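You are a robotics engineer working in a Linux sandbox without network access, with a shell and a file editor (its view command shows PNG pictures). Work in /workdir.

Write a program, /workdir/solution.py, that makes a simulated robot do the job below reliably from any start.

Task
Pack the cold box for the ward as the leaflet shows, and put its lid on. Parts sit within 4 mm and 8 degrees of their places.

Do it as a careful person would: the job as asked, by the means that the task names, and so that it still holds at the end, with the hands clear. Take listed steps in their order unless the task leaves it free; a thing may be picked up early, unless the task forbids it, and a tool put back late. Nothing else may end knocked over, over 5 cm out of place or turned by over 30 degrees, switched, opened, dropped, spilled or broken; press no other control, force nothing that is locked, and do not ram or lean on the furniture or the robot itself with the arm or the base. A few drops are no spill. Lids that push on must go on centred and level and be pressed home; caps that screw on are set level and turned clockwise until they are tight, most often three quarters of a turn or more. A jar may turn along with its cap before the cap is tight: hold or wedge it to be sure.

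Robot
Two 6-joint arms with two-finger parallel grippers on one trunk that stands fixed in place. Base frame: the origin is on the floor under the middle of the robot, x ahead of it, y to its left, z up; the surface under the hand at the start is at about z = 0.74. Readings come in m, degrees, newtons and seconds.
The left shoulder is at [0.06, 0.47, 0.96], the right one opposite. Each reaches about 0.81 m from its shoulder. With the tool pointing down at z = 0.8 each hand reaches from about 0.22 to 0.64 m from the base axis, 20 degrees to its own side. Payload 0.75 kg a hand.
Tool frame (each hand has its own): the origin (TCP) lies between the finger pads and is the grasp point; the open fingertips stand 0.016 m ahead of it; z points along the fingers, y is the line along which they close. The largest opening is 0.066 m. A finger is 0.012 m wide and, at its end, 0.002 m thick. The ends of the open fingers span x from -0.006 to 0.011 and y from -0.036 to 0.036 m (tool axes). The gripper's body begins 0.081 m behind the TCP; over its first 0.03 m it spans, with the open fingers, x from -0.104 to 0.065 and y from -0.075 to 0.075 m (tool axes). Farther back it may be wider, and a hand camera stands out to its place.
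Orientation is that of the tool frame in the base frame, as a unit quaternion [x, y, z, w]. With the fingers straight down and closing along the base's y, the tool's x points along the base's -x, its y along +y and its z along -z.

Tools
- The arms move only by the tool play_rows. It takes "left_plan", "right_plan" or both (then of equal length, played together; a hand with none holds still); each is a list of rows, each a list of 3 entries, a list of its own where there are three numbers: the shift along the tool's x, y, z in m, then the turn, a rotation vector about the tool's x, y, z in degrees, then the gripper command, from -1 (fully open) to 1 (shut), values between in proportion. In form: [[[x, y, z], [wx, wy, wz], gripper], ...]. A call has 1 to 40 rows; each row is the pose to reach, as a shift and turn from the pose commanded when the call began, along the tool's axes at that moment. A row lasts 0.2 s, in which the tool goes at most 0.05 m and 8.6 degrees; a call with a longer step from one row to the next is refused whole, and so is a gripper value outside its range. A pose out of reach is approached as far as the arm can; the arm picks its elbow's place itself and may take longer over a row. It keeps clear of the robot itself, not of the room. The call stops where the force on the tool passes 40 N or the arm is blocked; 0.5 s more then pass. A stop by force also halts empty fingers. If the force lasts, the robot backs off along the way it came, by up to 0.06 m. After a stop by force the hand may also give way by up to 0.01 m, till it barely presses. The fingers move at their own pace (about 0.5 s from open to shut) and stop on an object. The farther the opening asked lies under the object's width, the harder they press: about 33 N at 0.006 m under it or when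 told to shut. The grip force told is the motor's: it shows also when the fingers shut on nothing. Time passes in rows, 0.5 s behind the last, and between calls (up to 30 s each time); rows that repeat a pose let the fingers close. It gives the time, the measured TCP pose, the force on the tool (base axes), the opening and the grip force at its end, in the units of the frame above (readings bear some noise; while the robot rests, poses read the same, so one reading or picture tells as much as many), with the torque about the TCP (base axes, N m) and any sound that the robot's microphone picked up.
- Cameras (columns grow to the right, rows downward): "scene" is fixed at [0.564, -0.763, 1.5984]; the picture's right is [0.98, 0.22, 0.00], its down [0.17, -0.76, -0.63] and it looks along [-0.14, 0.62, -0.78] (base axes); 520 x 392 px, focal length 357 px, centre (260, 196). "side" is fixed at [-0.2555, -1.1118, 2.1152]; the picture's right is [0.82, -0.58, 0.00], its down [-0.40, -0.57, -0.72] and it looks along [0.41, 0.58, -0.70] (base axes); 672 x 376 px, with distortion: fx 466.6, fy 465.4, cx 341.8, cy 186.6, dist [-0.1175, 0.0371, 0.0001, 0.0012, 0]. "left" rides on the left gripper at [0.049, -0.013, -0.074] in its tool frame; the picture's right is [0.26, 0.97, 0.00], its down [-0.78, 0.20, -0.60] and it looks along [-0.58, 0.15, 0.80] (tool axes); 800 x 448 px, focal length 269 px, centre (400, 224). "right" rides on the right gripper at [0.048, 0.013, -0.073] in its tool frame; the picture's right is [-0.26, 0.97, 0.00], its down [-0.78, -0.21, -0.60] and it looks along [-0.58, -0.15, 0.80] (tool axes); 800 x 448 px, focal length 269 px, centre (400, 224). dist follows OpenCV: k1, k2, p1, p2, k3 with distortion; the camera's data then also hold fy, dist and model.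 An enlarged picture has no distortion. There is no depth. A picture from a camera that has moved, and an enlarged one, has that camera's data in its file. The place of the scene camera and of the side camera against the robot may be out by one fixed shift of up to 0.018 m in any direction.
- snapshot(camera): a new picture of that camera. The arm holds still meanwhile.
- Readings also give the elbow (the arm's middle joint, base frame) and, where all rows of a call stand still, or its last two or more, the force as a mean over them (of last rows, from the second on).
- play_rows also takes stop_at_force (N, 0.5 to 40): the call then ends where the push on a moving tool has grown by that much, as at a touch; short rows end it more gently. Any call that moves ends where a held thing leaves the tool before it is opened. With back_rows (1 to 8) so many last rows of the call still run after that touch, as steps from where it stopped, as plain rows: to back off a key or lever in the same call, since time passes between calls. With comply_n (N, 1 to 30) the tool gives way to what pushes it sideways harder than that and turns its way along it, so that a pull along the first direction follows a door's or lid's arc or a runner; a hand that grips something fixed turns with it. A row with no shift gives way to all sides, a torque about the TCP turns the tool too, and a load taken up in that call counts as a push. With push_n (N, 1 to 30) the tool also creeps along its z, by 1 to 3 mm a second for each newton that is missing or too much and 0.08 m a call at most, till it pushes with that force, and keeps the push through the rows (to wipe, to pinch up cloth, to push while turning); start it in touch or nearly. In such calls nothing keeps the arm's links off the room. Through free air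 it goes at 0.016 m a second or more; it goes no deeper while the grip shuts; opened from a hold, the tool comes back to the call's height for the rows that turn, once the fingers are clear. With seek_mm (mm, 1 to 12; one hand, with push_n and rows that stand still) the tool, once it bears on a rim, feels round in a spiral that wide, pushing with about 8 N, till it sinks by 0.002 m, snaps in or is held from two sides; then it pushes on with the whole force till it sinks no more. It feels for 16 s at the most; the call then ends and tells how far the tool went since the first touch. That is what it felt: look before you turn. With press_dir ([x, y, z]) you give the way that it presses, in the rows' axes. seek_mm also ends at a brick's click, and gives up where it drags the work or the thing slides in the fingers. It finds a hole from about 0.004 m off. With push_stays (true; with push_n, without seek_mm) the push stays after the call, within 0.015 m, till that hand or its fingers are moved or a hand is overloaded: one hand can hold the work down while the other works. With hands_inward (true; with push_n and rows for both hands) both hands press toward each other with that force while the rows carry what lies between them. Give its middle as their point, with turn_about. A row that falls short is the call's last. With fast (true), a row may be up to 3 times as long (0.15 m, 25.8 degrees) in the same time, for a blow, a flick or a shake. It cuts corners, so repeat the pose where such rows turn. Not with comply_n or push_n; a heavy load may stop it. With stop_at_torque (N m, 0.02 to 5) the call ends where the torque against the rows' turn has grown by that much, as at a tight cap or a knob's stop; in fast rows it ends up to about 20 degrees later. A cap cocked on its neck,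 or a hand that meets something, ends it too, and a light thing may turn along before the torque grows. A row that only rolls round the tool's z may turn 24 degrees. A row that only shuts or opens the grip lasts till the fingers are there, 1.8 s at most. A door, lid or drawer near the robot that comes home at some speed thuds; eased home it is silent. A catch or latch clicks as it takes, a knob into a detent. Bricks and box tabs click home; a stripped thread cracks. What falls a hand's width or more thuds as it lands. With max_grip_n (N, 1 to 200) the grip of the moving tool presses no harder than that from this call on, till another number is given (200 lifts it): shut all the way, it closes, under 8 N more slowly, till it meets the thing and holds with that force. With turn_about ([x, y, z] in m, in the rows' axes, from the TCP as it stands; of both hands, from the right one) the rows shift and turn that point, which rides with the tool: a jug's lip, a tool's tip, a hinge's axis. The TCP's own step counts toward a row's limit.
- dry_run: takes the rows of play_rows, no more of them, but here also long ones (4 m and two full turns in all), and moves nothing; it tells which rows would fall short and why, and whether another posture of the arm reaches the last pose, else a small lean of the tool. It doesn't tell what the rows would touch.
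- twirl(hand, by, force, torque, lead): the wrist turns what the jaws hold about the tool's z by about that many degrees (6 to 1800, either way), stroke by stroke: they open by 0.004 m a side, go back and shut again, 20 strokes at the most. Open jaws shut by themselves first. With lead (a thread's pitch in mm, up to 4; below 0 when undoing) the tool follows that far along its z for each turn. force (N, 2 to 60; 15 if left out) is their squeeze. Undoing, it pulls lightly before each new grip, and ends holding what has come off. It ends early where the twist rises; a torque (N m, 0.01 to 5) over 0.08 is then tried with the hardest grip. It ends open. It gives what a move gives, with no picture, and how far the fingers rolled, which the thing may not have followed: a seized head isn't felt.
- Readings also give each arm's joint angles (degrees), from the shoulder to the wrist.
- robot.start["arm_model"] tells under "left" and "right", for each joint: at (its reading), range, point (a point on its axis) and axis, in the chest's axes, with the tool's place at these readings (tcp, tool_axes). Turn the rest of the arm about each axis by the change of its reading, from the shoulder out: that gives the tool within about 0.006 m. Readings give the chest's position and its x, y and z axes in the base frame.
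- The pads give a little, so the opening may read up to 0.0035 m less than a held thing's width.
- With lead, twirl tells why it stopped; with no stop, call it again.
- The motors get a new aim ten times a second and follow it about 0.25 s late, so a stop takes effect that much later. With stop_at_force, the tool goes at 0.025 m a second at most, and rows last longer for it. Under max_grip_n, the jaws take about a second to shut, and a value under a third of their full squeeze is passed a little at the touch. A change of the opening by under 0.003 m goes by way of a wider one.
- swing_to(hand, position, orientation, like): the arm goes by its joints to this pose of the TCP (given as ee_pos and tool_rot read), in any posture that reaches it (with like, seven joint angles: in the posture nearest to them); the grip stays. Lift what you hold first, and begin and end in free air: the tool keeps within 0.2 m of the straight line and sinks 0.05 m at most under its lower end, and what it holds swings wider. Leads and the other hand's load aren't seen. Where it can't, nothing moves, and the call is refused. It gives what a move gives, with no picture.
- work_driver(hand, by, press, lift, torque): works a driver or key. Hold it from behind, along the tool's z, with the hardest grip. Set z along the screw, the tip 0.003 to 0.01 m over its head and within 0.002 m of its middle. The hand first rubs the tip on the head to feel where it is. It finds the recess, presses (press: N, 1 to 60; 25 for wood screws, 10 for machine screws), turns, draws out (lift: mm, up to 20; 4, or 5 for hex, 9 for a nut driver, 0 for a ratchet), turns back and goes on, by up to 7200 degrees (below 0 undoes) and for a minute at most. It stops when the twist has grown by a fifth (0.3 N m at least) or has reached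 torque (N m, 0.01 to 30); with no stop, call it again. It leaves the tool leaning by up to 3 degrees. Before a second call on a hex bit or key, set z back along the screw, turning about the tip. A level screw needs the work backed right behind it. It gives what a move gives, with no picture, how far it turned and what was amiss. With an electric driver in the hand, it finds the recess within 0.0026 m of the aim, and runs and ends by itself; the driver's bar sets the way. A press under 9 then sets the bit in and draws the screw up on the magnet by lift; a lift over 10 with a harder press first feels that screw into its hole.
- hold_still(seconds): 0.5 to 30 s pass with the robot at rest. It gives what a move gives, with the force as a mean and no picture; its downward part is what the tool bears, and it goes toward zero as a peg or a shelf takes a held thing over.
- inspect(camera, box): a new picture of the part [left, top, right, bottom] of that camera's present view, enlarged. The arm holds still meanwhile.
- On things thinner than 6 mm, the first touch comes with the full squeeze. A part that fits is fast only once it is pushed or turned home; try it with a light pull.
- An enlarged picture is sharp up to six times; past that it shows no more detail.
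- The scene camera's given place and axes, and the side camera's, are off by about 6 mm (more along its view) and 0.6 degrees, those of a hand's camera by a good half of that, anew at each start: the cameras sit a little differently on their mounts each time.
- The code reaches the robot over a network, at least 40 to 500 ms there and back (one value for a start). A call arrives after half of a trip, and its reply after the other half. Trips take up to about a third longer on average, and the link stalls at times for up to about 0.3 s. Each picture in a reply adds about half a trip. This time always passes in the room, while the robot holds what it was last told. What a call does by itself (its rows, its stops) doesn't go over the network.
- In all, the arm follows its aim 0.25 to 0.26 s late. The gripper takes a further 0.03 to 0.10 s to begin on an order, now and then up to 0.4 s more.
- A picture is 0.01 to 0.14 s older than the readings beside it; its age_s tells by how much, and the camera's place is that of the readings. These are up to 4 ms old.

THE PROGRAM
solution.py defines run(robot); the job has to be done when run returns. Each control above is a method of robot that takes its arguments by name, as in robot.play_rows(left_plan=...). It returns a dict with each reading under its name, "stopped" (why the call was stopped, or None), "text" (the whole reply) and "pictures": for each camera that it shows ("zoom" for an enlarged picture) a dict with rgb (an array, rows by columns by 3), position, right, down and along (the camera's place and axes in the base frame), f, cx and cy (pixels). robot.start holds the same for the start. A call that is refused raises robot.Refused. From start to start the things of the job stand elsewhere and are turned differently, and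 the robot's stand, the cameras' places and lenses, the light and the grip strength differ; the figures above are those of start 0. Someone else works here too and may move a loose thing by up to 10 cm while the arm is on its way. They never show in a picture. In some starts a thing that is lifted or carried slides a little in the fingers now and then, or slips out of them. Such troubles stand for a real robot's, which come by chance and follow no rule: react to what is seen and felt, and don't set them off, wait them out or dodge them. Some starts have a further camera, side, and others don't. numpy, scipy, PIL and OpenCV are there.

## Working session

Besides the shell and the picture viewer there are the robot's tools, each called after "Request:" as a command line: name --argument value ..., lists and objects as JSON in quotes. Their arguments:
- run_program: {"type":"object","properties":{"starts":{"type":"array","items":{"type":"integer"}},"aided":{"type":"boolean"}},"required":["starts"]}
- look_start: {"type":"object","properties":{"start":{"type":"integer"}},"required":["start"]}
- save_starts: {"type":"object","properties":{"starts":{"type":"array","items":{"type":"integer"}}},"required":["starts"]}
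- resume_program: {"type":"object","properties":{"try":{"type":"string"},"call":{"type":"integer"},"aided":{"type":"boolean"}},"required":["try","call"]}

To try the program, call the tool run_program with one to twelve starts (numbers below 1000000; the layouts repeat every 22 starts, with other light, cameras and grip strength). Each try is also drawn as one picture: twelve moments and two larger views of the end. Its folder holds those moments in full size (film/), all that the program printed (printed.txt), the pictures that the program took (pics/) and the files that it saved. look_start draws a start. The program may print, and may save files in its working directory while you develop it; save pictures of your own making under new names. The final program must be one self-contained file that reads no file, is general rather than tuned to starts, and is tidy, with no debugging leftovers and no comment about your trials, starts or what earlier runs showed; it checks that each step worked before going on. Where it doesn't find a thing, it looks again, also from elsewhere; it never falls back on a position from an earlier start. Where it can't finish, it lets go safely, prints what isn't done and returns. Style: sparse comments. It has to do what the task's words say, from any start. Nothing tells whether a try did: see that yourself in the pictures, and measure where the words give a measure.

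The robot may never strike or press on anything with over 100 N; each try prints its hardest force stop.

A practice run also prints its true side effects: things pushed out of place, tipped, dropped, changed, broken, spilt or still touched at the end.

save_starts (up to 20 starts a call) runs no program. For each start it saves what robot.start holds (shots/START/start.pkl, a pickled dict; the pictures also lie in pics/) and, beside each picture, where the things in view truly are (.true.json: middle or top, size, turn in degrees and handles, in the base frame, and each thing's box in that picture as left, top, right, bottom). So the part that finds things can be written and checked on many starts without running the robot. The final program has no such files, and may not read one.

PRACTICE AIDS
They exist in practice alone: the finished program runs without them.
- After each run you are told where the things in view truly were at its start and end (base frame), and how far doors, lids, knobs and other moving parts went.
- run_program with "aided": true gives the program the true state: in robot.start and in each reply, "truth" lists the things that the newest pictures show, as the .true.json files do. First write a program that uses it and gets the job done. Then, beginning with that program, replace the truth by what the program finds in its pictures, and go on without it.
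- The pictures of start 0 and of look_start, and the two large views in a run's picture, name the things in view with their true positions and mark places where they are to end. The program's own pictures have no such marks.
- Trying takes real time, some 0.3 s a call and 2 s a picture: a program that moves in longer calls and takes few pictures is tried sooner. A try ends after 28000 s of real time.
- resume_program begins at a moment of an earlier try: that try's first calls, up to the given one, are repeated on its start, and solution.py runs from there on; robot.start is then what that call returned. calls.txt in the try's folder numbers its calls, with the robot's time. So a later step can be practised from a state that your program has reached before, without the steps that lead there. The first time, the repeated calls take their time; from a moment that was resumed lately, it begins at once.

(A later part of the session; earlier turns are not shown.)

```bash
cd /workdir && cat src/e_scene.py src/f_plan.py
```

```text
# ---------------------------------------------------------------- what stands where

CELL = 0.01
CELLS = np.stack(np.meshgrid(np.arange(0.15, 0.8, CELL), np.arange(-0.7, 0.7, CELL), [TABLE], indexing="ij"), -1)[:, :, 0]


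def average(poses, weights):
    w = np.divide(weights, np.sum(weights))
    return pose(w @ np.array(poses)[:, :3, 3], Rotation.from_matrix(np.array(poses)[:, :3, :3]).mean(w).as_matrix())


class Scene:
    def __init__(self, arms):
        self.arms, self.parts, self.box = arms, [], None
        self.calibration = Calibration(arms)
        self.bare = np.zeros(CELLS.shape[:2])

    def of(self, kind):
        return [p for p in self.parts if p.kind is kind]

    def standing(self, without=()):
        return [p for p in self.parts if p not in without and all(p is not a.held for a in self.arms)]

    def solids(self, without=(), grow=0.0):
        return [S for p in self.standing(without) for S in p.solids(grow)]

    def find_box(self, views):
        found = [(v, F) for v in views for F in spot(v, BOX, level=TABLE, tilt=6)]
        groups = [[(v, G) for v, G in found if gap(F.T, G.T)[0] < 0.08] for _, F in found]
        group = max(groups, key=lambda g: sum(F.count * F.share for _, F in g), default=[])
        if len(group) < 2:
            return
        self.calibration.box_moved()
        for view, F in sorted(group, key=lambda x: -x[1].count):
            self.calibration.add(view, F)
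        for view in views:
            view.arm.place(view)
            F = fit([view], BOX, self.calibration.box, spread(0.02, 0.02, 3, 3), doubt=0.025)
            if F.good(0.6, 90):
                self.calibration.add(view, F)
        for view in views:
            view.arm.place(view)
        self.box = Part(BOX, self.calibration.box)
        self.parts = [self.box] + [p for p in self.parts if p.kind is not BOX]

    def label_side(self, views):
        """Positive where the box's label is on its -y side, negative where on the other."""
        P = np.array([(x, -0.076, z) for x in np.linspace(-0.05, 0.05, 11) for z in np.linspace(0.037, 0.068, 5)])
        votes = 0.0
        for view in views:
            for side in (1, -1):
                W = xf(self.box.T, P * [1, side, 1])
                facing = unit(view.eye - W) @ self.box.T[:3, 1] * -side
                ok = view.sees(W, self.solids([self.box])) & (facing > 0.25)
                if ok.sum() > 15:
                    blue = sample(view.colour("blue"), view.project(W[ok])) > 0.3
                    votes += side * (facing[ok] * (1 - 2 * blue)).sum() / len(P)
        return votes

    def support(self, kind, T, views, others):
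        """How well the pictures bear out a part at this pose, and the pose that they suggest."""
        score, poses, weights = 0.0, [], []
        for view in views:
            if view.sees(xf(T, [kind.centre]), others)[0] or kind.radius > 0.05 and view.inside(xf(T, kind.centre)):
                F = fit([view], kind, T, spread(0.01, 0.003, 2.5, 6), others, 0.009)
                score += F.count * (1 - 0.5 / max(F.share, 0.25))
                if F.good(0.5, 10):
                    poses.append(F.T)
                    weights.append(F.merit / view.depth(xf(T, kind.centre)) ** 2)
        return (score, average(poses, weights)) if poses else (0.0, T)

    def levels(self):
        """Heights other than the table's on which a dropped part may have come to rest."""
        packed = any(p.seat is not None for p in self.of(INSERT))
        tops = [p.T[2, 3] + FOAM for p in self.of(INSERT) + self.of(LID) if p.seat is None][:1]
        return [TABLE + FLOOR + FOAM * packed, TABLE + RIM - 0.004] + tops

    def search(self, kind, views, loads=(), levels=()):
        """Adds the missing parts of a kind that the pictures show."""
        others, guesses = self.solids() + list(loads), []

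        def possible(T):
            skin = xf(T, kind.skin)
            near = clearance(skin, self.standing())
            return near > -0.009 and (skin[:, 2].min() < TABLE + 0.02 or near < 0.008)

        found = [F for v in views for z in [TABLE + 0.003, *levels] for F in spot(v, kind, others, z) if possible(F.T)]
        for F in sorted(found, key=lambda F: -F.merit):
            if sum(gap(F.T, T)[0] < 0.012 and F.T[:3, 2] @ T[:3, 2] > 0.9 for T in guesses) < 2:
                guesses.append(F.T)
        for score, T in sorted((self.support(kind, T, views, others) for T in guesses), key=lambda x: -x[0]):
            part = Part(kind, T)
            apart = all(norm(part.centre - p.centre) > 0.028 for p in self.of(kind))
            if score > 4 + 200 * kind.radius and apart and len(self.of(kind)) < kind.count:
                self.parts.append(part)

    def put_box(self, T):
        self.box.T = T
        for part in self.parts:
            if part.seat is not None:
                part.T = T @ part.in_box

    def see_box(self, view, loads, doubt):
        """Refits the box, also if it has been moved, and learns from it."""
        box, others, last = self.box, self.solids([self.box]) + loads, self.box.seen
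        if last is not None and last.arm is view.arm and np.abs(last.q - view.q).max() < 15:
            F = fit([view], BOX, box.T, spread(0.002, 0.002, 0.7, 0.7), others, 0.007)
            if F.good(0.8, 15) or F.total < 25:
                return self.adopt_box(view, F, F.good(0.8, 15))
        old = BOX.levelled(box.T)
        old[2, 3] = TABLE
        info = spread(doubt, 0.006, 1.5, 200 * doubt)
        F = fit([view], BOX, old, info, others, doubt)
        if F.share < 0.7 and F.total > 60:
            fits = [fit([view], BOX, shifted(old, d), info, others, 0.025) for d in ring(0.025, 0, 6)]
            if not any(G.good(0.8, 80) for G in fits):
                fits += spot(view, BOX, loads, TABLE)
            F = max(fits + [F], key=lambda F: F.merit)
            F.T = F.T @ rot("z", 180 * (F.T[:3, 0] @ old[:3, 0] < 0))
        self.adopt_box(view, F, F.good(0.7, 60) or F.good(0.85, 30) and gap(F.T, old)[0] < 0.01)

    def adopt_box(self, view, F, good):
        if DEBUG: DEBUG("box", view.arm, view, F)
        if good:
            if gap(F.T, self.box.T)[0] > 0.012:
                self.calibration.box_moved()
            relative = inv(view.T) @ F.T
            if F.count > 120:
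                self.calibration.add(view, F)
                view.arm.place(view)
            self.put_box(view.T @ relative)
            self.box.seen = view

    def see_packed(self, part, view, loads, loose=False):
        """Refits a part that is in its seat; loose, without taking for granted that it sits well."""
        flat = self.box.T @ at(*part.in_box[:2, 3], part.seat.place[2, 3], yaw_of(part.in_box))
        info = spread(0.004, 0.003, 3, 4) if loose else spread(0.002, 0.0012, 0.6, 1.5)
        F = fit([view], part.kind, flat, info, self.solids([part]) + loads, 0.007)
        if DEBUG: DEBUG("part", view.arm, view, F, part)
        if F.good(0.6, 14 + 400 * part.kind.radius):
            part.T, part.in_box, part.seen = F.T, inv(self.box.T) @ F.T, view
        return F.good(0.6, 14 + 400 * part.kind.radius)

    def see_part(self, part, view, loads):
        """Refits a loose part, also if it has been moved."""
        kind, others = part.kind, self.solids([part]) + loads
        rest, tilt = kind.levelled(part.T), 3 if kind.radius > 0.06 else 1.2
        if gap(rest, part.T)[1] > 9:
            rest, tilt = part.T, 5
        F = fit([view], kind, part.T, spread(0.008, 0.004, tilt, 8), others, 0.011, rest)
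        if DEBUG: DEBUG("part", view.arm, view, F, part)
        if F.good(0.65, 12 + 300 * kind.radius):
            part.T, part.seen = F.T, view
        elif F.total > 25 and F.share < 0.4:
            self.parts.remove(part)
            self.search(kind, [view], loads)
            if len(self.of(kind)) < kind.count:
                self.parts.append(part)

    def loads(self, view):
        """What the hands put between a camera and the scene."""
        solids = [S for a in self.arms if a.held for S in moved(a.tool @ a.hold, a.held.kind.solids, 0.004)]
        return solids + [S for a in self.arms if a is not view.arm for S in a.solids(0.01)]

    def update(self, view, doubt=0.012):
        """Brings the box and the parts near a camera up to date."""
        loads = self.loads(view)
        if norm(self.box.centre - view.eye) < 0.45:
            self.see_box(view, loads, doubt)
        for part in sorted(self.standing([self.box]), key=lambda p: norm(p.centre - view.eye)):
            if norm(part.centre - view.eye) < 0.3 and view.inside(part.centre):
                if part.seat is None:
                    self.see_part(part, view, loads)
                elif part.kind is INSERT:
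                    self.see_packed(part, view, loads)
        if not any(a.held for a in self.arms):
            self.map_ground(view)

    def map_ground(self, view):
        """Gathers where the table is bare, and where the boards and its near edge are."""
        P = CELLS.reshape(-1, 3)
        ok = view.inside(P) & (norm(P - view.eye, axis=1) < 0.65)
        ok[ok] = view.sees(P[ok], self.solids(grow=0.008))
        if ok.any():
            rgb = sample(view.smooth, view.project(P[ok]))
            taken = (view.likeness(rgb, "board") > 0.15) | (P[ok, 0] < 0.25) & (rgb.max(1) < 0.45 * view.white[2])
            self.bare[ok.reshape(self.bare.shape)] += (1 - 2.5 * taken) / norm(P[ok] - view.eye, axis=1) ** 2

    def room(self, least):
        """A function that tells how far points are from ground not known to be bare."""
        far = cv2.distanceTransform((self.bare > least).astype(np.uint8), cv2.DIST_L2, 5) * CELL

        def lookup(P):
            i = np.clip(np.rint((P - CELLS[0, 0])[..., :2] / CELL).astype(int), 0, np.subtract(far.shape, 1))
            return far[i[..., 0], i[..., 1]]
        return lookup


# ---------------------------------------------------------------- planning

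APPROACH, HOVER, CARRY = 0.06, RIM + 0.025, 0.04
SLACK, TIGHT, RELEASE = 0.024, 0.011, 0.009
REGRASP = 3.0


def clearance(P, parts):
    """Least distance from each set of points to the parts, up to 0.04 m."""
    flat = P.reshape(-1, 3)
    d = np.full(len(flat), 0.04)
    for part in parts:
        near = np.flatnonzero(((flat - part.centre) ** 2).sum(1) < (np.hypot(part.kind.radius, part.kind.height / 2) + 0.04) ** 2)
        d[near] = np.minimum(d[near], distance(xf(inv(part.T), flat[near]), part.kind.slabs))
    return d.reshape(P.shape[:-1]).min(-1)


def crowding(paths, openings, parts, margin, ground=TABLE, least=0.0015):
    """Cost of the nearness of the hand to the parts and the table, for arrays of poses that it passes."""
    c = np.zeros(openings.shape)
    for opening in np.unique(openings):
        some, P = openings == opening, hand_points(opening)
        W = [xf(G[some], P) for G in paths]
        c[some] = np.min([clearance(w, parts) for w in W] + [W[0][:, P[:, 2] < -0.02, 2].min(1) - ground - 0.004], 0)
    return np.where(c < least, np.inf, (2 * np.maximum(1 - c / margin, 0)) ** 2)


def posture(arm, G, rise):
    """Cost of holding something at these tool poses and above them."""
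    return arm.strain(G) + 0.5 * arm.strain(raised(G, rise)) + ((180 - tilt_of(G)) / 35) ** 2


def grasp_poses(kind, T):
    """Tool poses for a part, lifted where the fingertips would meet the ground, and what that costs."""
    G = T @ kind.grasps
    tips = xf(G, TIPS)[..., 2].min(-1) - np.abs(G[..., 2, 1]) * (kind.widths[:, None] + SLACK) / 2
    lift = np.maximum(xf(T, kind.points)[:, 2].min() + 0.002 - tips, 0)
    return raised(G, lift), np.where(np.abs(G[..., 2, 1]) < 0.35, kind.effort + (lift / 0.005) ** 2, np.inf)


def nearing(G, widths, parts):
    """Cost of bringing the hand to these grasps, opened wide and opened only a little."""
    paths = [backed(G, d) for d in (0, 0.02, 0.04, APPROACH)] + [raised(G, CARRY)]
    wide = crowding(paths, widths + SLACK, parts, 0.012)
    narrow, some = np.full(len(G), np.inf), wide > 4
    narrow[some] = 4 + crowding([P[some] for P in paths], widths[some] + TIGHT, parts, 0.012, least=0.0)
    return np.array([wide, narrow])


def table_costs(arm, kind, T, parts=None, only=True):
    """Cost of each grasp for taking a part from this pose or leaving it there; without parts, a quick guess."""
    G, cost = grasp_poses(kind, T)
    ok = np.isfinite(cost) & only & (tilt_of(G) > 120)
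    cost = np.where(ok, cost, np.inf)
    cost[ok] += posture(arm, G[ok], CARRY) + 0.3 * arm.strain(backed(G[ok], APPROACH))
    if parts is not None:
        ok = np.isfinite(cost)
        cost[ok] += nearing(G[ok], (kind.widths[:, None] + 0 * ok)[ok], parts).min(0)
    return cost


def folded(kind, cost):
    """Costs of grasps with the part turned the best of its equal ways."""
    return np.min([np.roll(cost, k * len(cost) // kind.turns, 0) for k in range(kind.turns)], 0)


class Seat:
    """A part's place in the box's frame. Each gate is a narrow entry on the way down to it:
    its height over the place, the sideways offset at which it is passed, and the error allowed there."""

    def __init__(self, kind, place, gates, neighbours, base=None):
        self.kind, self.place, self.gates, self.base, self.part = kind, place, gates, base, None
        self.rise = HOVER - place[2, 3]
        self.ease = np.where(np.abs(kind.pitches) < 46, kind.effort + (np.minimum(kind.pitches, 0) / 20) ** 2, np.inf)
        ok = np.isfinite(self.ease)
        parts = [Part(BOX, np.eye(4))] + [Part(s.kind, s.place) for s in neighbours]
        self.ease[ok] += leaving(place @ kind.grasps[ok], (kind.widths[:, None] + 0 * ok)[ok] + RELEASE, parts)

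    @property
    def T(self):
        """The place, carried along with the insert where it lies in that."""
        if self.base is None or self.base.part is None:
            return self.place
        insert = self.base.part.in_box
        return at(*xf(insert, (0, 0, FOAM))[:2], 0, yaw_of(insert)) @ self.place

    def costs(self, arm, box):
        cost, ok = self.ease.copy(), np.isfinite(self.ease)
        cost[ok] += posture(arm, box @ self.T @ self.kind.grasps[ok], self.rise)
        return folded(self.kind, cost)

    def error(self, T):
        """How far a pose in the box's frame is from the place, in m and degrees."""
        D, half = inv(self.T) @ T, 180 / self.kind.turns
        yaw = 0 if self.kind.turns > 2 else abs((yaw_of(D) + half) % (2 * half) - half)
        return norm((xf(D, self.kind.centre) - self.kind.centre) * [1, 1, 0.6]), max(tilt_of(D), yaw)


def leaving(G, openings, parts, ground=0.0, least=0.0015):
    """Cost of opening the hand this wide at these poses and lifting it."""
    return crowding([raised(G, dz) for dz in (0, 0.01, 0.025)], openings, parts, 0.007, ground, least)


def seats_of_box():
    rim, ribs, level = RIM - FLOOR, RIBS - FLOOR, FLOOR + FOAM - SOCKET
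    seats = [Seat(PACK, at(side * 0.0785, 0, FLOOR), [(rim, -side * 0.004, 0.003), (ribs, 0, 0.002), (0, 0, 0.0018)], []) for side in (-1, 1)]
    insert = Seat(INSERT, at(0, 0, FLOOR), [(rim, 0, 0.0025), (ribs, 0, 0.0022), (0, 0, 0.0025)], seats)
    seats.append(insert)
    vials = [Seat(VIAL, at(*xy, level), [], []) for xy in HOLES]
    seats += [Seat(VIAL, v.place, [(SOCKET, 0, 0.0015)], seats + [u for u in vials if u is not v], insert) for v in vials]
    seats.append(Seat(LOGGER, at(*SLOT, level), [(SOCKET, 0, 0.0015)], seats, insert))
    return seats + [Seat(LID, at(0, 0, RIM - PLUG), [(PLUG, 0, 0.0028)], [])]


class Move:
    """Taking a part with one grasp and leaving it at a pose on the table, or with none, in its seat."""

    def __init__(self, arm, part, costs, target=None):
        self.arm, self.part, self.target, self.cost = arm, part, target, costs.min()
        self.index = np.unravel_index(costs.argmin(), costs.shape)
        self.width = part.kind.widths[self.index[0]]


def drag_path(A, B, n=10):
    """Poses of the box on its way: first towards the robot, then sideways and round."""
    turn, way = wrap(yaw_of(B) - yaw_of(A)), (B - A)[:3, 3]
    return np.array([shifted(A @ rot("z", turn * t ** 3), way * [t * (2 - t), t ** 3, 0]) for t in np.linspace(0, 1, n)])


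class Planner:
    def __init__(self, scene):
        self.scene, self.arms, self.seats = scene, scene.arms, seats_of_box()
        self.box_goal, self.reserved = None, []

    def free(self, kind):
        return [s for s in self.seats if s.kind is kind and s.part is None]

    def seat_costs(self, arm, kind):
        box = self.scene.box.T if self.box_goal is None else self.box_goal
        return np.min([s.costs(arm, box) for s in self.free(kind)], 0)

    def choose(self, kind):
        """The best next move that brings a part of this kind to its seat, or nearer to it."""
        parts = [p for p in self.scene.of(kind) if p.seat is None]
        picks = [(a, p, table_costs(a, kind, p.T, self.scene.standing([p])) + p.misses) for p in parts for a in self.arms]
        moves = [Move(a, p, c + self.seat_costs(a, kind)) for a, p, c in picks]
        if min(m.cost for m in moves) > REGRASP + 2:
            moves += self.stagings(*min(picks, key=lambda x: x[2].min()))
        return min(moves, key=lambda m: m.cost)

    def best_seat(self, arm):
        """The free seat that suits a held part as it sits in the hand, and the part's turn in it."""
        kind, best = arm.held.kind, (np.inf, None, None)
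        turns = np.linspace(0, 360, 72 if kind.turns > 2 else kind.turns, endpoint=False)
        for seat in self.free(kind):
            G = self.scene.box.T @ seat.T @ rot("z", turns) @ inv(arm.hold)
            cost = leaving(G, np.full(len(G), arm.opening + 0.003 + RELEASE), self.scene.standing(), TABLE, -0.002) + posture(arm, G, seat.rise)
            best = min(best, (cost.min(), seat, rot("z", turns[cost.argmin()])), key=lambda x: x[0])
        return best[1:]

    def widest(self, arm):
        """How far the hand may open where it is."""
        openings = np.minimum(arm.opening + 0.003 + RELEASE + np.array([0.021, 0.012, 0.005, 0]), 0.066)
        return openings[leaving(np.array([arm.tool] * 4), openings, self.scene.standing(), TABLE - 0.01, -1).argmin()]

    def aside(self, part):
        picks = [(a, part, table_costs(a, part.kind, part.T, self.scene.standing([part])) + part.misses) for a in self.arms]
        return min((m for pick in picks for m in self.stagings(*pick)), key=lambda m: m.cost, default=None)

    def free_spots(self, part, rest):
        """Some points on the bare table, each with the yaws at which a part has room there."""
        room, others = self.scene.room(0), self.scene.standing([part]) + self.reserved
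        P, yaws = CELLS[10:42:3, 26:115:4].reshape(-1, 3), np.arange(0, 360, 30)
        for p in P[np.argsort(np.sin(np.arange(len(P)) * 12.9))]:
            W = xf(pose(p) @ rot("z", yaws) @ rest, part.kind.skin)
            ok = (room(W).min(1) > 0.022) & (np.abs(W[..., 1]).max(1) < 0.5)
            if ok.any() and (clearance(W[ok], others) > 0.035).any():
                yield p, yaws[ok][clearance(W[ok], others) > 0.035]

    def resting_place(self, arm):
        """A free place on the table for the held part, as it sits in the hand."""
        part, best = arm.held, (np.inf, None)
        for extra, rest in enumerate(part.kind.rests):
            for p, yaws in itertools.islice(self.free_spots(part, rest), 60):
                T = pose(p) @ rot("z", yaws) @ rest
                G = T @ inv(arm.hold)
                cost = posture(arm, G, CARRY) + leaving(G, np.full(len(G), arm.opening + SLACK), self.scene.standing(), TABLE) + 6 * extra
                best = min(best, (cost.min(), T[cost.argmin()]), key=lambda x: x[0])
        return best[1]

    def stagings(self, arm, part, pick):
        """Moves that leave a part on the table, where it is easier to take it on to its seat."""
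        kind, others = part.kind, self.scene.standing([part]) + self.reserved
        if not np.isfinite(pick.min()):
            return []
        stand = np.where(np.abs(kind.pitches) < 53, 2 * REGRASP + (kind.pitches / 35) ** 2, np.inf)
        onward = {a: np.minimum(self.seat_costs(a, kind), stand) for a in self.arms}

        def move(T, parts, after):
            cost = pick + table_costs(arm, kind, T, parts, pick < pick.min() + 6)
            rest = after(T, parts) if np.isfinite(cost.min()) else 0
            return Move(arm, part, cost + rest + REGRASP + 2 * norm(T[:3, 3] - part.T[:3, 3]), T)

        def after(T, parts):
            return min((table_costs(a, kind, T, parts, c < np.inf) + c).min() for a, c in onward.items())

        for rest in kind.rests:
            moves, period = [], 360 // (kind.turns if rest is kind.rests[0] else 1)
            for p, yaws in itertools.islice(self.free_spots(part, rest), 45):
                known = functools.cache(lambda yaw: after(at(*p, yaw) @ rest, None))
                moves += [move(at(*p, yaw) @ rest, None, lambda *_: known(yaw % period)) for yaw in yaws]
            moves = [move(m.target, others, after) for m in sorted(moves, key=lambda m: m.cost)[:12]]
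            if any(np.isfinite(m.cost) for m in moves):
                return moves
        return []

    def box_plan(self, fixed=()):
        """Where to drag the box so that both hands work well in it: (move, parts in the way), or None to leave it."""
        scene, box = self.scene, self.scene.box
        loose = [p for p in scene.standing([box]) if p.seat is None]
        picks = {(a, p): table_costs(a, p.kind, p.T) for a in self.arms for p in loose}
        holds = {a: table_costs(a, BOX, box.T, loose) + box.misses for a in self.arms}
        rough = scene.room(-1e-9)
        outline = lattice(corners((-0.102, -0.072, 0.012), (0.102, 0.072, 0.012)), (15, 11, 1))[:165]

        def work(T):
            total = 0.0
            for seat in (s for s in self.seats if s.part is None):
                costs = {a: seat.costs(a, T) for a in self.arms}
                direct = [(picks[a, p] + costs[a]).min() - min(picks[b, p].min() for b in self.arms)
                          for a in self.arms for p in loose if p.kind is seat.kind and np.isfinite(picks[a, p].min())]
                total += min(direct + [REGRASP + c.min() for c in costs.values()] + [50])
            return total

        best, least = None, work(box.T) - 1.5
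        for x, y, turn in itertools.product(np.arange(0.3, 0.43, 0.03), np.arange(-0.16, 0.17, 0.04), range(-60, 61, 15)):
            path = drag_path(box.T, at(x, y, TABLE, yaw_of(box.T) + turn))
            swept = xf(path, outline)
            room = rough(swept).min(1)
            if room[-1] < 0.025 or room.min() < min(0.015, room[0]):
                continue
            gaps = [(p, clearance(swept, [p])) for p in loose]
            in_way = [p for p, c in gaps if c[1:].min() < min(0.018, c[0] - 0.002) or c[-1] < 0.025]
            cost = (turn / 45) ** 2 + sum(1.5 + 25 * p.kind.radius + 100 * (p in fixed) for p in in_way)
            moves = [Move(a, box, c + 0.5 * table_costs(a, BOX, path[-1], only=np.isfinite(c)), path[-1]) for a, c in holds.items()]
            move = min(moves, key=lambda m: m.cost)
            cost += 0.3 * move.cost
            if cost < least and cost + work(path[-1]) < least:
                best, least = (move, in_way), cost + work(path[-1])
        return best

    def margins(self, arm, Q):
        """How far the hand and its load keep from everything at these postures."""
        P = hand_points(max(arm.opening, arm.aperture))
        if arm.held is not None:
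            P = np.vstack([P, xf(arm.hold, arm.held.kind.skin)])
        W = xf(arm.true(Q), P)
        other = next(a for a in self.arms if a is not arm).body()
        mine = arm.body(Q)
        apart = norm(mine[:, :, None] - other, axis=-1).min((1, 2)) - 0.075
        far_side = (0.72 + 0.5 * (W[..., 2] - TABLE) - W[..., 0]).min(1)
        return np.min([clearance(W, self.scene.standing()), W[..., 2].min(1) - TABLE - 0.01, apart, far_side], 0)

    def route(self, arm, goal):
        """Postures by which the arm gets to a goal posture clear of everything."""
        def above(q):
            Q = arm.solve(raised(np.array([arm.true(q)] * 3), np.array([0.04, 0.09, 0.15])))[0]
            return [[]] + [[x] for x in Q[np.isfinite(strain(Q, 0))]]

        best, most = None, -np.inf
        options = sorted(itertools.product(enumerate(above(arm.q)), enumerate(above(goal))), key=lambda x: x[0][0] + x[1][0])
        for stations in [a + b + [goal] for (_, a), (_, b) in options] + [above(arm.q)[-1] + [arm.home] + above(goal)[-1] + [goal]]:
            Q = np.array([arm.q] + stations)
            Q = np.vstack([np.linspace(a, b, 3 + int(np.abs(b - a) @ [0.6, 0.6, 0.5, 0.2, 0.25, 0.1])) for a, b in zip(Q, Q[1:])])
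            c, p = self.margins(arm, Q), arm.true(Q)[:, :3, 3]
            need = np.min([0.03 + 0 * c] + [c[k] - 0.003 + 0.15 * norm(p - p[k], axis=1) for k in (0, -1)], 0)
            if (c - need).min() >= 0:
                return stations
            if (c - need).min() > most:
                best, most = stations, (c - need).min()
        return best

    def viewpoint(self, arms, points, span, shun=(), without=(), slant=0):
        """An arm and a posture from which its camera sees the points well, from about this far."""
        target, solids, best = points.mean(0), self.scene.solids(without, -0.002), (np.inf, None, None)
        turns = (rot("z", np.arange(0.0, 360, 15))[:, None] @ DOWN @ rot("y", -np.arange(-25.0, 51, 15))).reshape(-1, 4, 4)
        for arm in arms:
            solids_now = solids + next(a for a in self.arms if a is not arm).solids()
            aims = xf(arm.mount, span * unit(np.array([(u, -0.3, 1.0) for u in (-0.4, 0.0, 0.4)])))
            T = np.vstack([shifted(turns, target - turns[:, :3, :3] @ aim) for aim in aims])
            Q, short = arm.solve(T)
            cost = strain(Q, np.maximum(short - 0.06, 0)) + 20 * short + np.abs(Q - arm.q).max(1) / 150
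            sight = unit((T @ arm.mount)[:, :3, 3] - target)
            cost += ((np.degrees(np.arccos(sight[:, 2])) - slant) / 30) ** 2 + sum(3 * (sight @ s > 0.9) for s in shun)
            order = [k for k in np.argsort(cost)[:60] if np.isfinite(cost[k])]
            for k, margin in zip(order, self.margins(arm, Q[order]) if order else []):
                if margin > 0.03 and cost[k] < best[0]:
                    total = cost[k] + 8 * (1 - arm.would_see(Q[k], points, solids_now).mean())
                    best = min(best, (total, arm, Q[k]), key=lambda x: x[0])
        return best[1:]
```

```bash
cd /workdir && cat src/g_job.py dev/rec.py; cat mk.sh; ls runs
```

```text
# ---------------------------------------------------------------- the job

SURVEY = [(0.46, 0.2, 1.02, -150, -10), (0.46, 0.2, 1.02, -90, -10), (0.3, 0.22, 1.02, -30, 0), (0.52, 0.3, 1.02, 30, 5)]
ORDER = [PACK, INSERT, VIAL, LOGGER, LID]
RIM_POINTS = rounded(0.1, 0.07, 0.01, RIM + 0.003, n=2)


class Lowering:
    """Guides a held part down into a seat; sight measures part and box anew and tells whether it could."""

    def __init__(self, scene, arm, seat, turn):
        self.scene, self.arm, self.seat, self.turn = scene, arm, seat, turn

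    def place(self, height, aside=0.0):
        return self.scene.box.T @ pose((aside, 0, height)) @ self.seat.T @ self.turn

    def goal(self, height, aside=0.0):
        return self.place(height, aside) @ inv(self.arm.hold)

    def miss(self, aside=0.0):
        """Sideways error of the part's foot, and its height over the seat."""
        foot = self.seat.kind.foot
        off = xf(inv(self.place(0, aside)) @ self.arm.tool @ self.arm.hold, foot) - foot
        return norm(off[:, :2], axis=1).max(), off[:, 2].mean()

    def align(self, sight, height, aside, allowed):
        for _ in range(4):
            self.arm.line(self.goal(height + 0.008, aside), 0.008, lead=0.5)
            seen = sight()
            if DEBUG: DEBUG("miss", self, aside, "align")
            if not seen or self.miss(aside)[0] > 0.014:
                return False
            if self.miss(aside)[0] < allowed:
                return True
        return self.miss(aside)[0] < 2 * allowed

    def enter(self, sight, height, aside, allowed):
        for _ in range(3):
            if not self.align(sight, height, aside, allowed):
                return False
            if height == 0:
                return True
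            self.arm.line(self.goal(height - 0.012, aside), 0.004, touching=True, lead=0.3)
            seen = sight()
            if DEBUG: DEBUG("miss", self, aside, "enter")
            if seen and self.miss()[1] < height - 0.0045:
                return True
            self.arm.relax()
            self.arm.line(raised(self.arm.tool, 0.006))
        return False

    def lower(self, sight):
        """True with the part down in its seat; False with it back above the box."""
        if all(self.enter(sight, *gate) for gate in self.seat.gates):
            self.arm.line(self.goal(-0.007), 0.005, touching=True, lead=0.5)
            if DEBUG: DEBUG("miss", self, 0, "home")
            if self.miss()[1] < 0.007:
                return True
            self.arm.relax()
        self.arm.line(raised(self.arm.tool, self.seat.rise - self.miss()[1]), 0.008)
        return False


class Job:
    def __init__(self, robot):
        self.arms = [Arm(robot, side) for side in ("left", "right")]
        self.scene = Scene(self.arms)
        self.plan = Planner(self.scene)

    def other(self, arm):
        return self.arms[arm is self.arms[0]]

    def go(self, arm, q, alone=True):
        if alone:
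            self.park(self.other(arm))
        for _ in range(3):
            if arm.swing(self.plan.route(arm, q)):
                return
            arm.line(raised(arm.tool, 0.03))
        raise Stuck("the %s arm is blocked" % arm.side)

    def park(self, arm):
        if np.abs(arm.q - arm.home).max() > 5:
            self.go(arm, arm.home, alone=False)

    def look(self, arm, doubt=0.012):
        view = arm.picture()
        view.load_seen = arm.held is not None and arm.see_load(view, self.scene.solids())
        self.scene.update(view, doubt)
        return view

    def look_at(self, points, span, shun=(), doubt=0.012, **options):
        arm, q = self.plan.viewpoint([a for a in self.arms if a.held is None], points, span, shun, **options)
        if arm is not None:
            arm.aperture = 0.066
            self.go(arm, q)
            return self.look(arm, doubt)

    # ---- finding things

    def tour(self):
        views = []
        for arm in sorted(self.arms, key=lambda a: -np.abs(a.q - a.home).max()):
            arm.aperture = 0.066
            for q in [arm.solve(arm.station(*s))[0] for s in SURVEY] + [arm.home]:
                self.go(arm, q)
                views.append(arm.picture())
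        return views

    def survey(self):
        scene, views = self.scene, self.tour()
        for arm in self.arms:
            arm.find_fingers([v for v in views if v.arm is arm])
        for view in views:
            view.arm.place(view)
        scene.find_box(views)
        if scene.box is None:
            raise Stuck("the cold box was not found")
        for kind in KINDS[1:]:
            scene.search(kind, views)
        for view in views:
            scene.map_ground(view)
        if scene.label_side(views) < 0:
            scene.put_box(scene.box.T @ rot("z", 180))
        for kind in KINDS[1:]:
            self.find(kind)

    def find(self, kind, near=None, views=()):
        """Looks for missing parts of a kind: in pictures at hand, round a point, then all over the table."""
        scene, views = self.scene, list(views)

        def missing():
            if len(scene.of(kind)) < kind.count and views:
                scene.search(kind, views, levels=scene.levels())
            return len(scene.of(kind)) < kind.count

        points = [] if near is None else [near[:2]] * 3
        points += [(x, y) for y in (0.15, -0.15, 0.45, -0.45) for x in (0.35, 0.62)]
        shun = []
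        for x, y in points:
            if not missing():
                return
            area = ring(0.09, TABLE + 0.03, 12, x, y)
            view = self.look_at(area, 0.32, shun if near is not None and len(shun) < 3 else ())
            if view is not None:
                views.append(view)
                shun.append(unit(view.eye - area.mean(0)))
        if missing():
            raise Stuck("a %s was not found" % kind.name)

    def lose(self, part, views=()):
        self.scene.parts.remove(part)
        self.find(part.kind, part.centre, views)

    def find_box_again(self, doubt):
        box, shun = self.scene.box, []
        for span in (0.3, 0.36, 0.42):
            view = self.look_at(xf(box.T, RIM_POINTS), span, shun, doubt=doubt, slant=20)
            if view is not None and box.seen is view:
                return
            shun += [] if view is None else [unit(view.eye - box.centre)]
        raise Stuck("the cold box is no longer to be seen")

    # ---- taking and leaving

    def take(self, move):
        """Grips a part; False if it is not where it was, or the grip fails."""
        arm, part, kind, scene = move.arm, move.part, move.part.kind, self.scene
        planned, G = part.T, grasp_poses(kind, part.T)[0][move.index]
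        gape = move.width + (SLACK, TIGHT)[nearing(G[None], np.array([move.width]), scene.standing([part])).argmin()]
        arm.aperture = min(gape, 0.066)
        self.go(arm, arm.solve(backed(G, APPROACH))[0])
        view = self.look(arm)
        if part not in scene.parts:
            return False
        if part.seen is not view:
            part.misses[move.index] += 1
            self.find_box_again(0.03) if kind is BOX else self.lose(part, [view])
            return False
        if max(np.divide(gap(planned, part.T), (0.015, 12))) > 1:
            return False
        G = grasp_poses(kind, part.T)[0][move.index]
        arrived = arm.line(backed(G, 0.035)) and arm.reach(G, 0.0015, 0.008, 2)
        if DEBUG: DEBUG("grasp", arm, G, part)
        if arrived and gap(arm.tool, G)[0] < 0.007:
            before = arm.tool
            arm.grip(0)
            if -0.006 < arm.opening - move.width < 0.003:
                arm.held, arm.pinch, arm.hold_seen = part, xf(kind.grasps[move.index], (PAD_X, 0, 0.005)), False
                arm.hold = kind.squared(inv(before) @ part.T, arm.pinch)
                return True
            arm.grip(gape)
        part.misses[move.index] += 2
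        arm.line(backed(arm.tool, APPROACH))
        return False

    def let_go(self, arm, lift):
        arm.relax()
        opening = self.plan.widest(arm)
        part, arm.held = arm.held, None
        part.T = arm.tool @ arm.hold
        arm.grip(opening)
        arm.line(raised(arm.tool, lift), 0.008)

    def set_down(self, arm, target=None):
        """Leaves the held part on the table."""
        part, target = arm.held, self.plan.resting_place(arm) if target is None else target
        if target is None:
            raise Stuck("there is no room to put the %s down" % part.kind.name)
        self.go(arm, arm.solve(raised(target, CARRY) @ inv(arm.hold))[0])
        self.look(arm)
        arm.line(raised(target, 0.008) @ inv(arm.hold), lead=0.7)
        arm.line(raised(target, -0.01) @ inv(arm.hold), 0.004, touching=True)
        if DEBUG: DEBUG("down", arm, target)
        self.let_go(arm, CARRY + 0.02)
        part.T, part.misses = part.kind.levelled(part.T), 0 * part.misses

    def carry_out(self, move):
        arm, part, box = move.arm, move.part, self.scene.box
        if DEBUG: DEBUG("move", move)
        if not np.isfinite(move.cost):
            raise Stuck("the %s cannot be reached" % part.kind.name)
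        if not self.take(move):
            return
        in_box = (np.abs(xf(inv(box.T), part.centre)[:2]) < (0.1, 0.07)).all()
        try:
            arm.line(raised(arm.tool, max(TABLE + HOVER - xf(part.T, part.kind.points)[:, 2].min(), CARRY) if in_box else CARRY), 0.008)
            self.look(arm)
            if move.target is not None:
                self.set_down(arm, move.target)
            elif not self.seat(arm):
                self.set_down(arm)
        except Slipped:
            if DEBUG: DEBUG("SLIPPED")
            part.T, arm.held = arm.tool @ arm.hold, None
            self.lose(part)

    # ---- the box

    def drag(self, move):
        arm, scene = move.arm, self.scene
        if DEBUG: DEBUG("move", move)
        if not self.take(move):
            return False
        start = scene.box.T
        path = drag_path(start, move.target, 200)[np.rint(199 * ease(int(gap(start, move.target)[0] / 0.01) + 8)).astype(int)]
        try:
            arm.trace(raised(path @ inv(start) @ arm.tool, 0.002), touching=True)
            self.let_go(arm, 0.06)
        except Slipped:
            arm.held = None
            arm.line(raised(arm.tool, 0.06))
        scene.put_box(scene.box.T)
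        scene.calibration.box_moved()
        self.find_box_again(0.03)
        return True

    def bring_box(self):
        """Draws the box to where both hands reach into it, after clearing its way."""
        plan, fixed = self.plan, []
        for _ in range(12):
            found = plan.box_plan(fixed)
            if found is None:
                break
            move, in_way = found
            if in_way:
                plan.box_goal, plan.reserved = move.target, [Part(BOX, T) for T in drag_path(self.scene.box.T, move.target)]
                aside = plan.aside(in_way[0])
                plan.box_goal, plan.reserved = None, []
                if aside is None or not np.isfinite(aside.cost):
                    fixed.append(in_way[0])
                else:
                    self.carry_out(aside)
            else:
                self.drag(move)

    # ---- packing

    def seat(self, arm):
        """Lowers the held part into its seat and leaves it there; False if it is still in the hand."""
        scene, part = self.scene, arm.held
        for _ in range(4):
            seat, turn = self.plan.best_seat(arm)
            if seat is None:
                return False
            way = Lowering(scene, arm, seat, turn)
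            sight = self.hover(way)
            if sight is not None and max(np.divide(way.miss()[0], 0.02), gap(arm.tool, way.goal(0))[1] / 10) < 1 and way.lower(sight):
                break
        else:
            return False
        if part.kind is LID:
            arm.press(18, 2)
        self.let_go(arm, max(seat.rise - 0.035, 0.05))
        seat.part, part.seat, part.in_box = part, seat, seat.T @ turn
        scene.put_box(scene.box.T)
        scene.calibration.box_moved()
        self.check(part, [self.look(self.other(arm) if part.kind is LID else arm)])
        return True

    def hover(self, way):
        """Holds the part over its seat; gives the function that measures both, or None if that sees too little."""
        arm, scene = way.arm, self.scene
        for extra in (0, 0.07):
            q, short = arm.solve(way.goal(way.seat.rise + extra))
            if not np.isfinite(strain(q, short)):
                break
            self.go(arm, q)
            if arm.held.kind is LID:
                sight = self.watcher(arm)
                if sight():
                    return sight
                break
            view = self.look(arm)
            if any(p.seen is view for p in scene.parts if p is scene.box or p.seat is not None):
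                return lambda: self.look(arm).load_seen
        self.find_box_again(0.03)

    def watcher(self, arm):
        """Brings the other hand's camera to where it sees lid and box; gives a function that measures with it."""
        scene, helper = self.scene, self.other(arm)
        side = xf(scene.box.T, np.vstack([rounded(0.109, 0.079, 0.014, z, n=2) for z in (0.01, 0.09, 0.125)]))
        _, q = self.plan.viewpoint([helper], side, 0.27, slant=50)
        helper.aperture = 0.066
        self.go(helper, helper.home if q is None else q, alone=False)

        def sight():
            view = helper.picture()
            view.blockers += arm.solids(0.012)
            lid = fit([view], LID, arm.tool @ arm.hold, spread(0.008, 0.008, 1.5, 2), scene.solids(), 0.012)
            box = fit([view], BOX, scene.box.T, spread(0.008, 0.008, 1.5, 2), moved(lid.T, LID.solids, 0.002), 0.012)
            if DEBUG: DEBUG("watch", view, lid, box)
            if not (lid.good(0.6, 50) and box.good(0.6, 50)):
                return False
            arm.hold = inv(arm.tool) @ scene.box.T @ inv(box.T) @ lid.T
            return True
        return sight

    def check(self, part, views):
        """Makes sure that a packed part sits right, from further sides if need be; if not, it counts as loose again."""
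        scene, seat, shun = self.scene, part.seat, []
        top = xf(part.T, part.kind.points[part.kind.points[:, 2] > 0.45 * part.kind.height])
        part.seen = None
        for k in range(3):
            view = views[-1] if k == 0 else self.look_at(top, 0.2 + part.kind.radius, shun, without=[part], slant=45 * (part.kind is LID))
            if view is None:
                continue
            views.append(view)
            shun.append(unit(view.eye - top.mean(0)))
            seen = scene.see_packed(part, view, scene.loads(view), loose=True)
            if DEBUG: DEBUG("seated", part, view)
            if seen and max(np.divide(seat.error(part.in_box), (0.0033 + 0.001 * part.redone, 6))) < 1:
                return
        seat.part = part.seat = None
        part.redone, part.misses = part.redone + 1, 0 * part.misses
        if part.seen is None:
            self.lose(part, [v for v in views[-1:] if v])

    def review(self):
        """Looks over all that is in the box."""
        view = self.look_at(xf(self.scene.box.T, rounded(0.08, 0.04, 0.01, 0.075, n=2)), 0.24)
        views = [view]
        for part in [p for p in self.scene.parts if p.seat is not None]:
            self.check(part, views)

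    def next_kind(self):
        return next((kind for kind in ORDER if self.plan.free(kind)), None)

    def pack(self):
        reviewed = False
        for _ in range(45):
            kind = self.next_kind()
            if kind is None:
                return
            if kind is LID and not reviewed:
                self.review()
                reviewed = self.next_kind() is LID
            else:
                self.carry_out(self.plan.choose(kind))
        if self.next_kind() is not None:
            raise Stuck("the %s would not go into its place" % self.next_kind().name)

    def withdraw(self):
        for arm in self.arms:
            with contextlib.suppress(Stuck, Slipped):
                if arm.held is not None:
                    self.set_down(arm)
            with contextlib.suppress(Stuck, Slipped):
                self.park(arm)


def run(robot):
    job = Job(robot)
    try:
        job.survey()
        job.bring_box()
        job.pack()
        print("The cold box is packed and closed.")
    except (Stuck, robot.Refused) as why:
        print("Stopped: %s. Not in place: %s." % (why, ", ".join(s.kind.name for s in job.plan.seats if s.part is None)))
    job.withdraw()


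import pickle, time, traceback
LOG, NOTES, REC, LIMIT = [], [], [], 380
NAMES={'cold box':BOX,'cool pack':PACK,'insulin vial':VIAL,'temperature logger':LOGGER,'vial insert':INSERT,'cold box lid':LID}
OUT=open('debug.txt','w')
def say(*a):
    print('%3d'%REC[0].n,*a,file=OUT,flush=True)
def six(D):
    return '[%s mm %s deg]'%(' '.join('%.1f'%x for x in D[:3,3]*1e3),' '.join('%.1f'%x for x in np.degrees(logm(D[:3,:3]))))
def truth_rel(kind,near):
    """true foot of the part nearest to a point, in the box frame"""
    tr=getattr(REC[0],'truth_',None) or []
    b=[t for t in tr if t['name']=='cold box']; c=[t for t in tr if NAMES.get(t['name']) is kind]
    if not b or not c: return ''
    t=min(c,key=lambda t:norm(np.subtract(t['centre'],near))); B=at(*b[0]['centre'][:2],TABLE,b[0]['yaw'])
    return 'TRUE centre in box %s yaw %d tilt %d'%((xf(inv(B),t['centre'])*1e3).round(0),wrap(t['yaw']-b[0]['yaw']),t['tilt'])
def DEBUG(what,*a):
    job=REC[1] if len(REC)>1 else None
    if what in('load','box','part'):
        arm,view,F=a[:3]; kind=arm.held.kind if what=='load' else BOX if what=='box' else a[3].kind
        NOTES.append(dict(n=REC[0].n,what=what,kind=kind.name,T=F.T,cam=view.T,count=F.count,share=F.share,opening=view.opening,tool=arm.true(view.q)))
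        if what=='load': say('   load',F.count,'%.2f'%F.share,six(inv(arm.hold)@inv(arm.true(view.q))@F.T),'open %.1f'%(view.opening*1e3))
        elif what=='box':
            if F.count: say('   box',F.count,'%.2f'%F.share,six(inv(job.scene.box.T)@F.T))
        elif F.count and norm(a[3].centre-view.eye)<.2: say('   part',kind.name,F.count,'%.2f'%F.share,six(inv(a[3].T)@F.T))
    elif what=='watch':
        view,lid,box=a
        for k,F in((LID,lid),(BOX,box)): NOTES.append(dict(n=REC[0].n,what=what,kind=k.name,T=F.T,cam=view.T,count=F.count,share=F.share,opening=view.opening,tool=view.arm.true(view.q)))
        say('   watch',lid.count,'%.2f'%lid.share,box.count,'%.2f'%box.share,six(inv(box.T)@lid.T))
    elif what=='move':
        m=a[0];k=m.part.kind
        say('MOVE',k.name,m.arm.side,'at',m.part.centre.round(3),'a%d p%d c%.1f'%(m.index[0],k.pitches[m.index[1]],m.cost),'' if m.target is None else '> %s tilt %d yaw %d'%(m.target[:2,3].round(2),tilt_of(m.target),yaw_of(m.target)),'t=%.0f'%REC[0].t)
    elif what=='grasp': say('  grasp err',six(inv(a[1])@a[0].tool))
    elif what=='down': say('  down',six(inv(a[1])@a[0].tool@a[0].hold))
    elif what=='miss':
        way,aside,why=a; arm=way.arm; B=inv(job.scene.box.T); goal=B@way.place(0,aside); T=B@arm.tool@arm.hold; D=T@inv(goal); D[:3,3]=T[:3,3]-goal[:3,3]
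        say('  ',why,six(D),'%.1f'%(way.miss(aside)[0]*1e3),truth_rel(arm.held.kind,xf(arm.tool@arm.hold,(0,0,arm.held.kind.height/2))) if LOG[-1]['call']=='snapshot' else '')
    elif what=='seated':
        p,view=a; T=p.in_box; e=p.seat.error(T)
        say(' SEATED',p.kind.name,p.seen is view,(xf(T,(0,0,p.kind.height/2))*1e3).round(1),'err %.1f mm %.1f deg'%(e[0]*1e3,e[1]),truth_rel(p.kind,p.centre))
    else: say(what,*a)


class Recorder:
    def __init__(self, robot):
        self.robot, self.start, self.Refused, self.n = robot, robot.start, robot.Refused, 0
        REC.append(self)
        self.keep("start", {}, robot.start)

    def keep(self, name, args, r):
        d = {k: v for k, v in r.items() if k not in ("pictures",)}
        d["pictures"] = {c: {k: v for k, v in p.items() if k != "rgb"} for c, p in r.get("pictures", {}).items()}
        LOG.append(dict(call=name, n=self.n, args=args, reply=d, wall=time.time()))
        if "t" in r: self.t = r["t"]
        if r.get("truth"): self.truth_ = r["truth"]
        if r.get("stopped"): say("   STOPPED", r["stopped"])
        for l in r.get('text','').split('\n'):
            if any(w in l for w in('sound','heard','click','thud','seek','push')): say('   TEXT',l[:200])

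    def __getattr__(self, name):
        f = getattr(self.robot, name)

        def call(**args):
            if self.n > LIMIT: raise RuntimeError('call budget')
            r = f(**args)
            self.n += 1
            self.keep(name, args, r)
            return r
        return call


real_run, real_init = run, Job.__init__
def init(self, robot):
    real_init(self, robot); REC.append(self)
Job.__init__ = init


def run(robot):
    np.set_printoptions(precision=4, suppress=True, linewidth=170)
    try:
        real_run(Recorder(robot))
    except Exception:
        print(traceback.format_exc()); say(traceback.format_exc())
    finally:
        print('calls',REC[0].n,'t %.0f'%REC[0].t,'cpu %.0f'%time.process_time())
        pickle.dump(LOG, open("log.pkl", "wb")); pickle.dump(NOTES, open("notes.pkl", "wb"))
#!/bin/sh
cd /workdir && cat src/*.py dev/rec.py > solution.py && python3 -c "import solution"
003_start5
004_start5
006_start11
007_start8
008_start17
009_start11
010_start11
011_start11
011_start16
011_start17
011_start20
011_start3
011_start4
011_start5
011_start7
012_start0
012_start17
013_start0
013_start1
013_start17
013_start5
```

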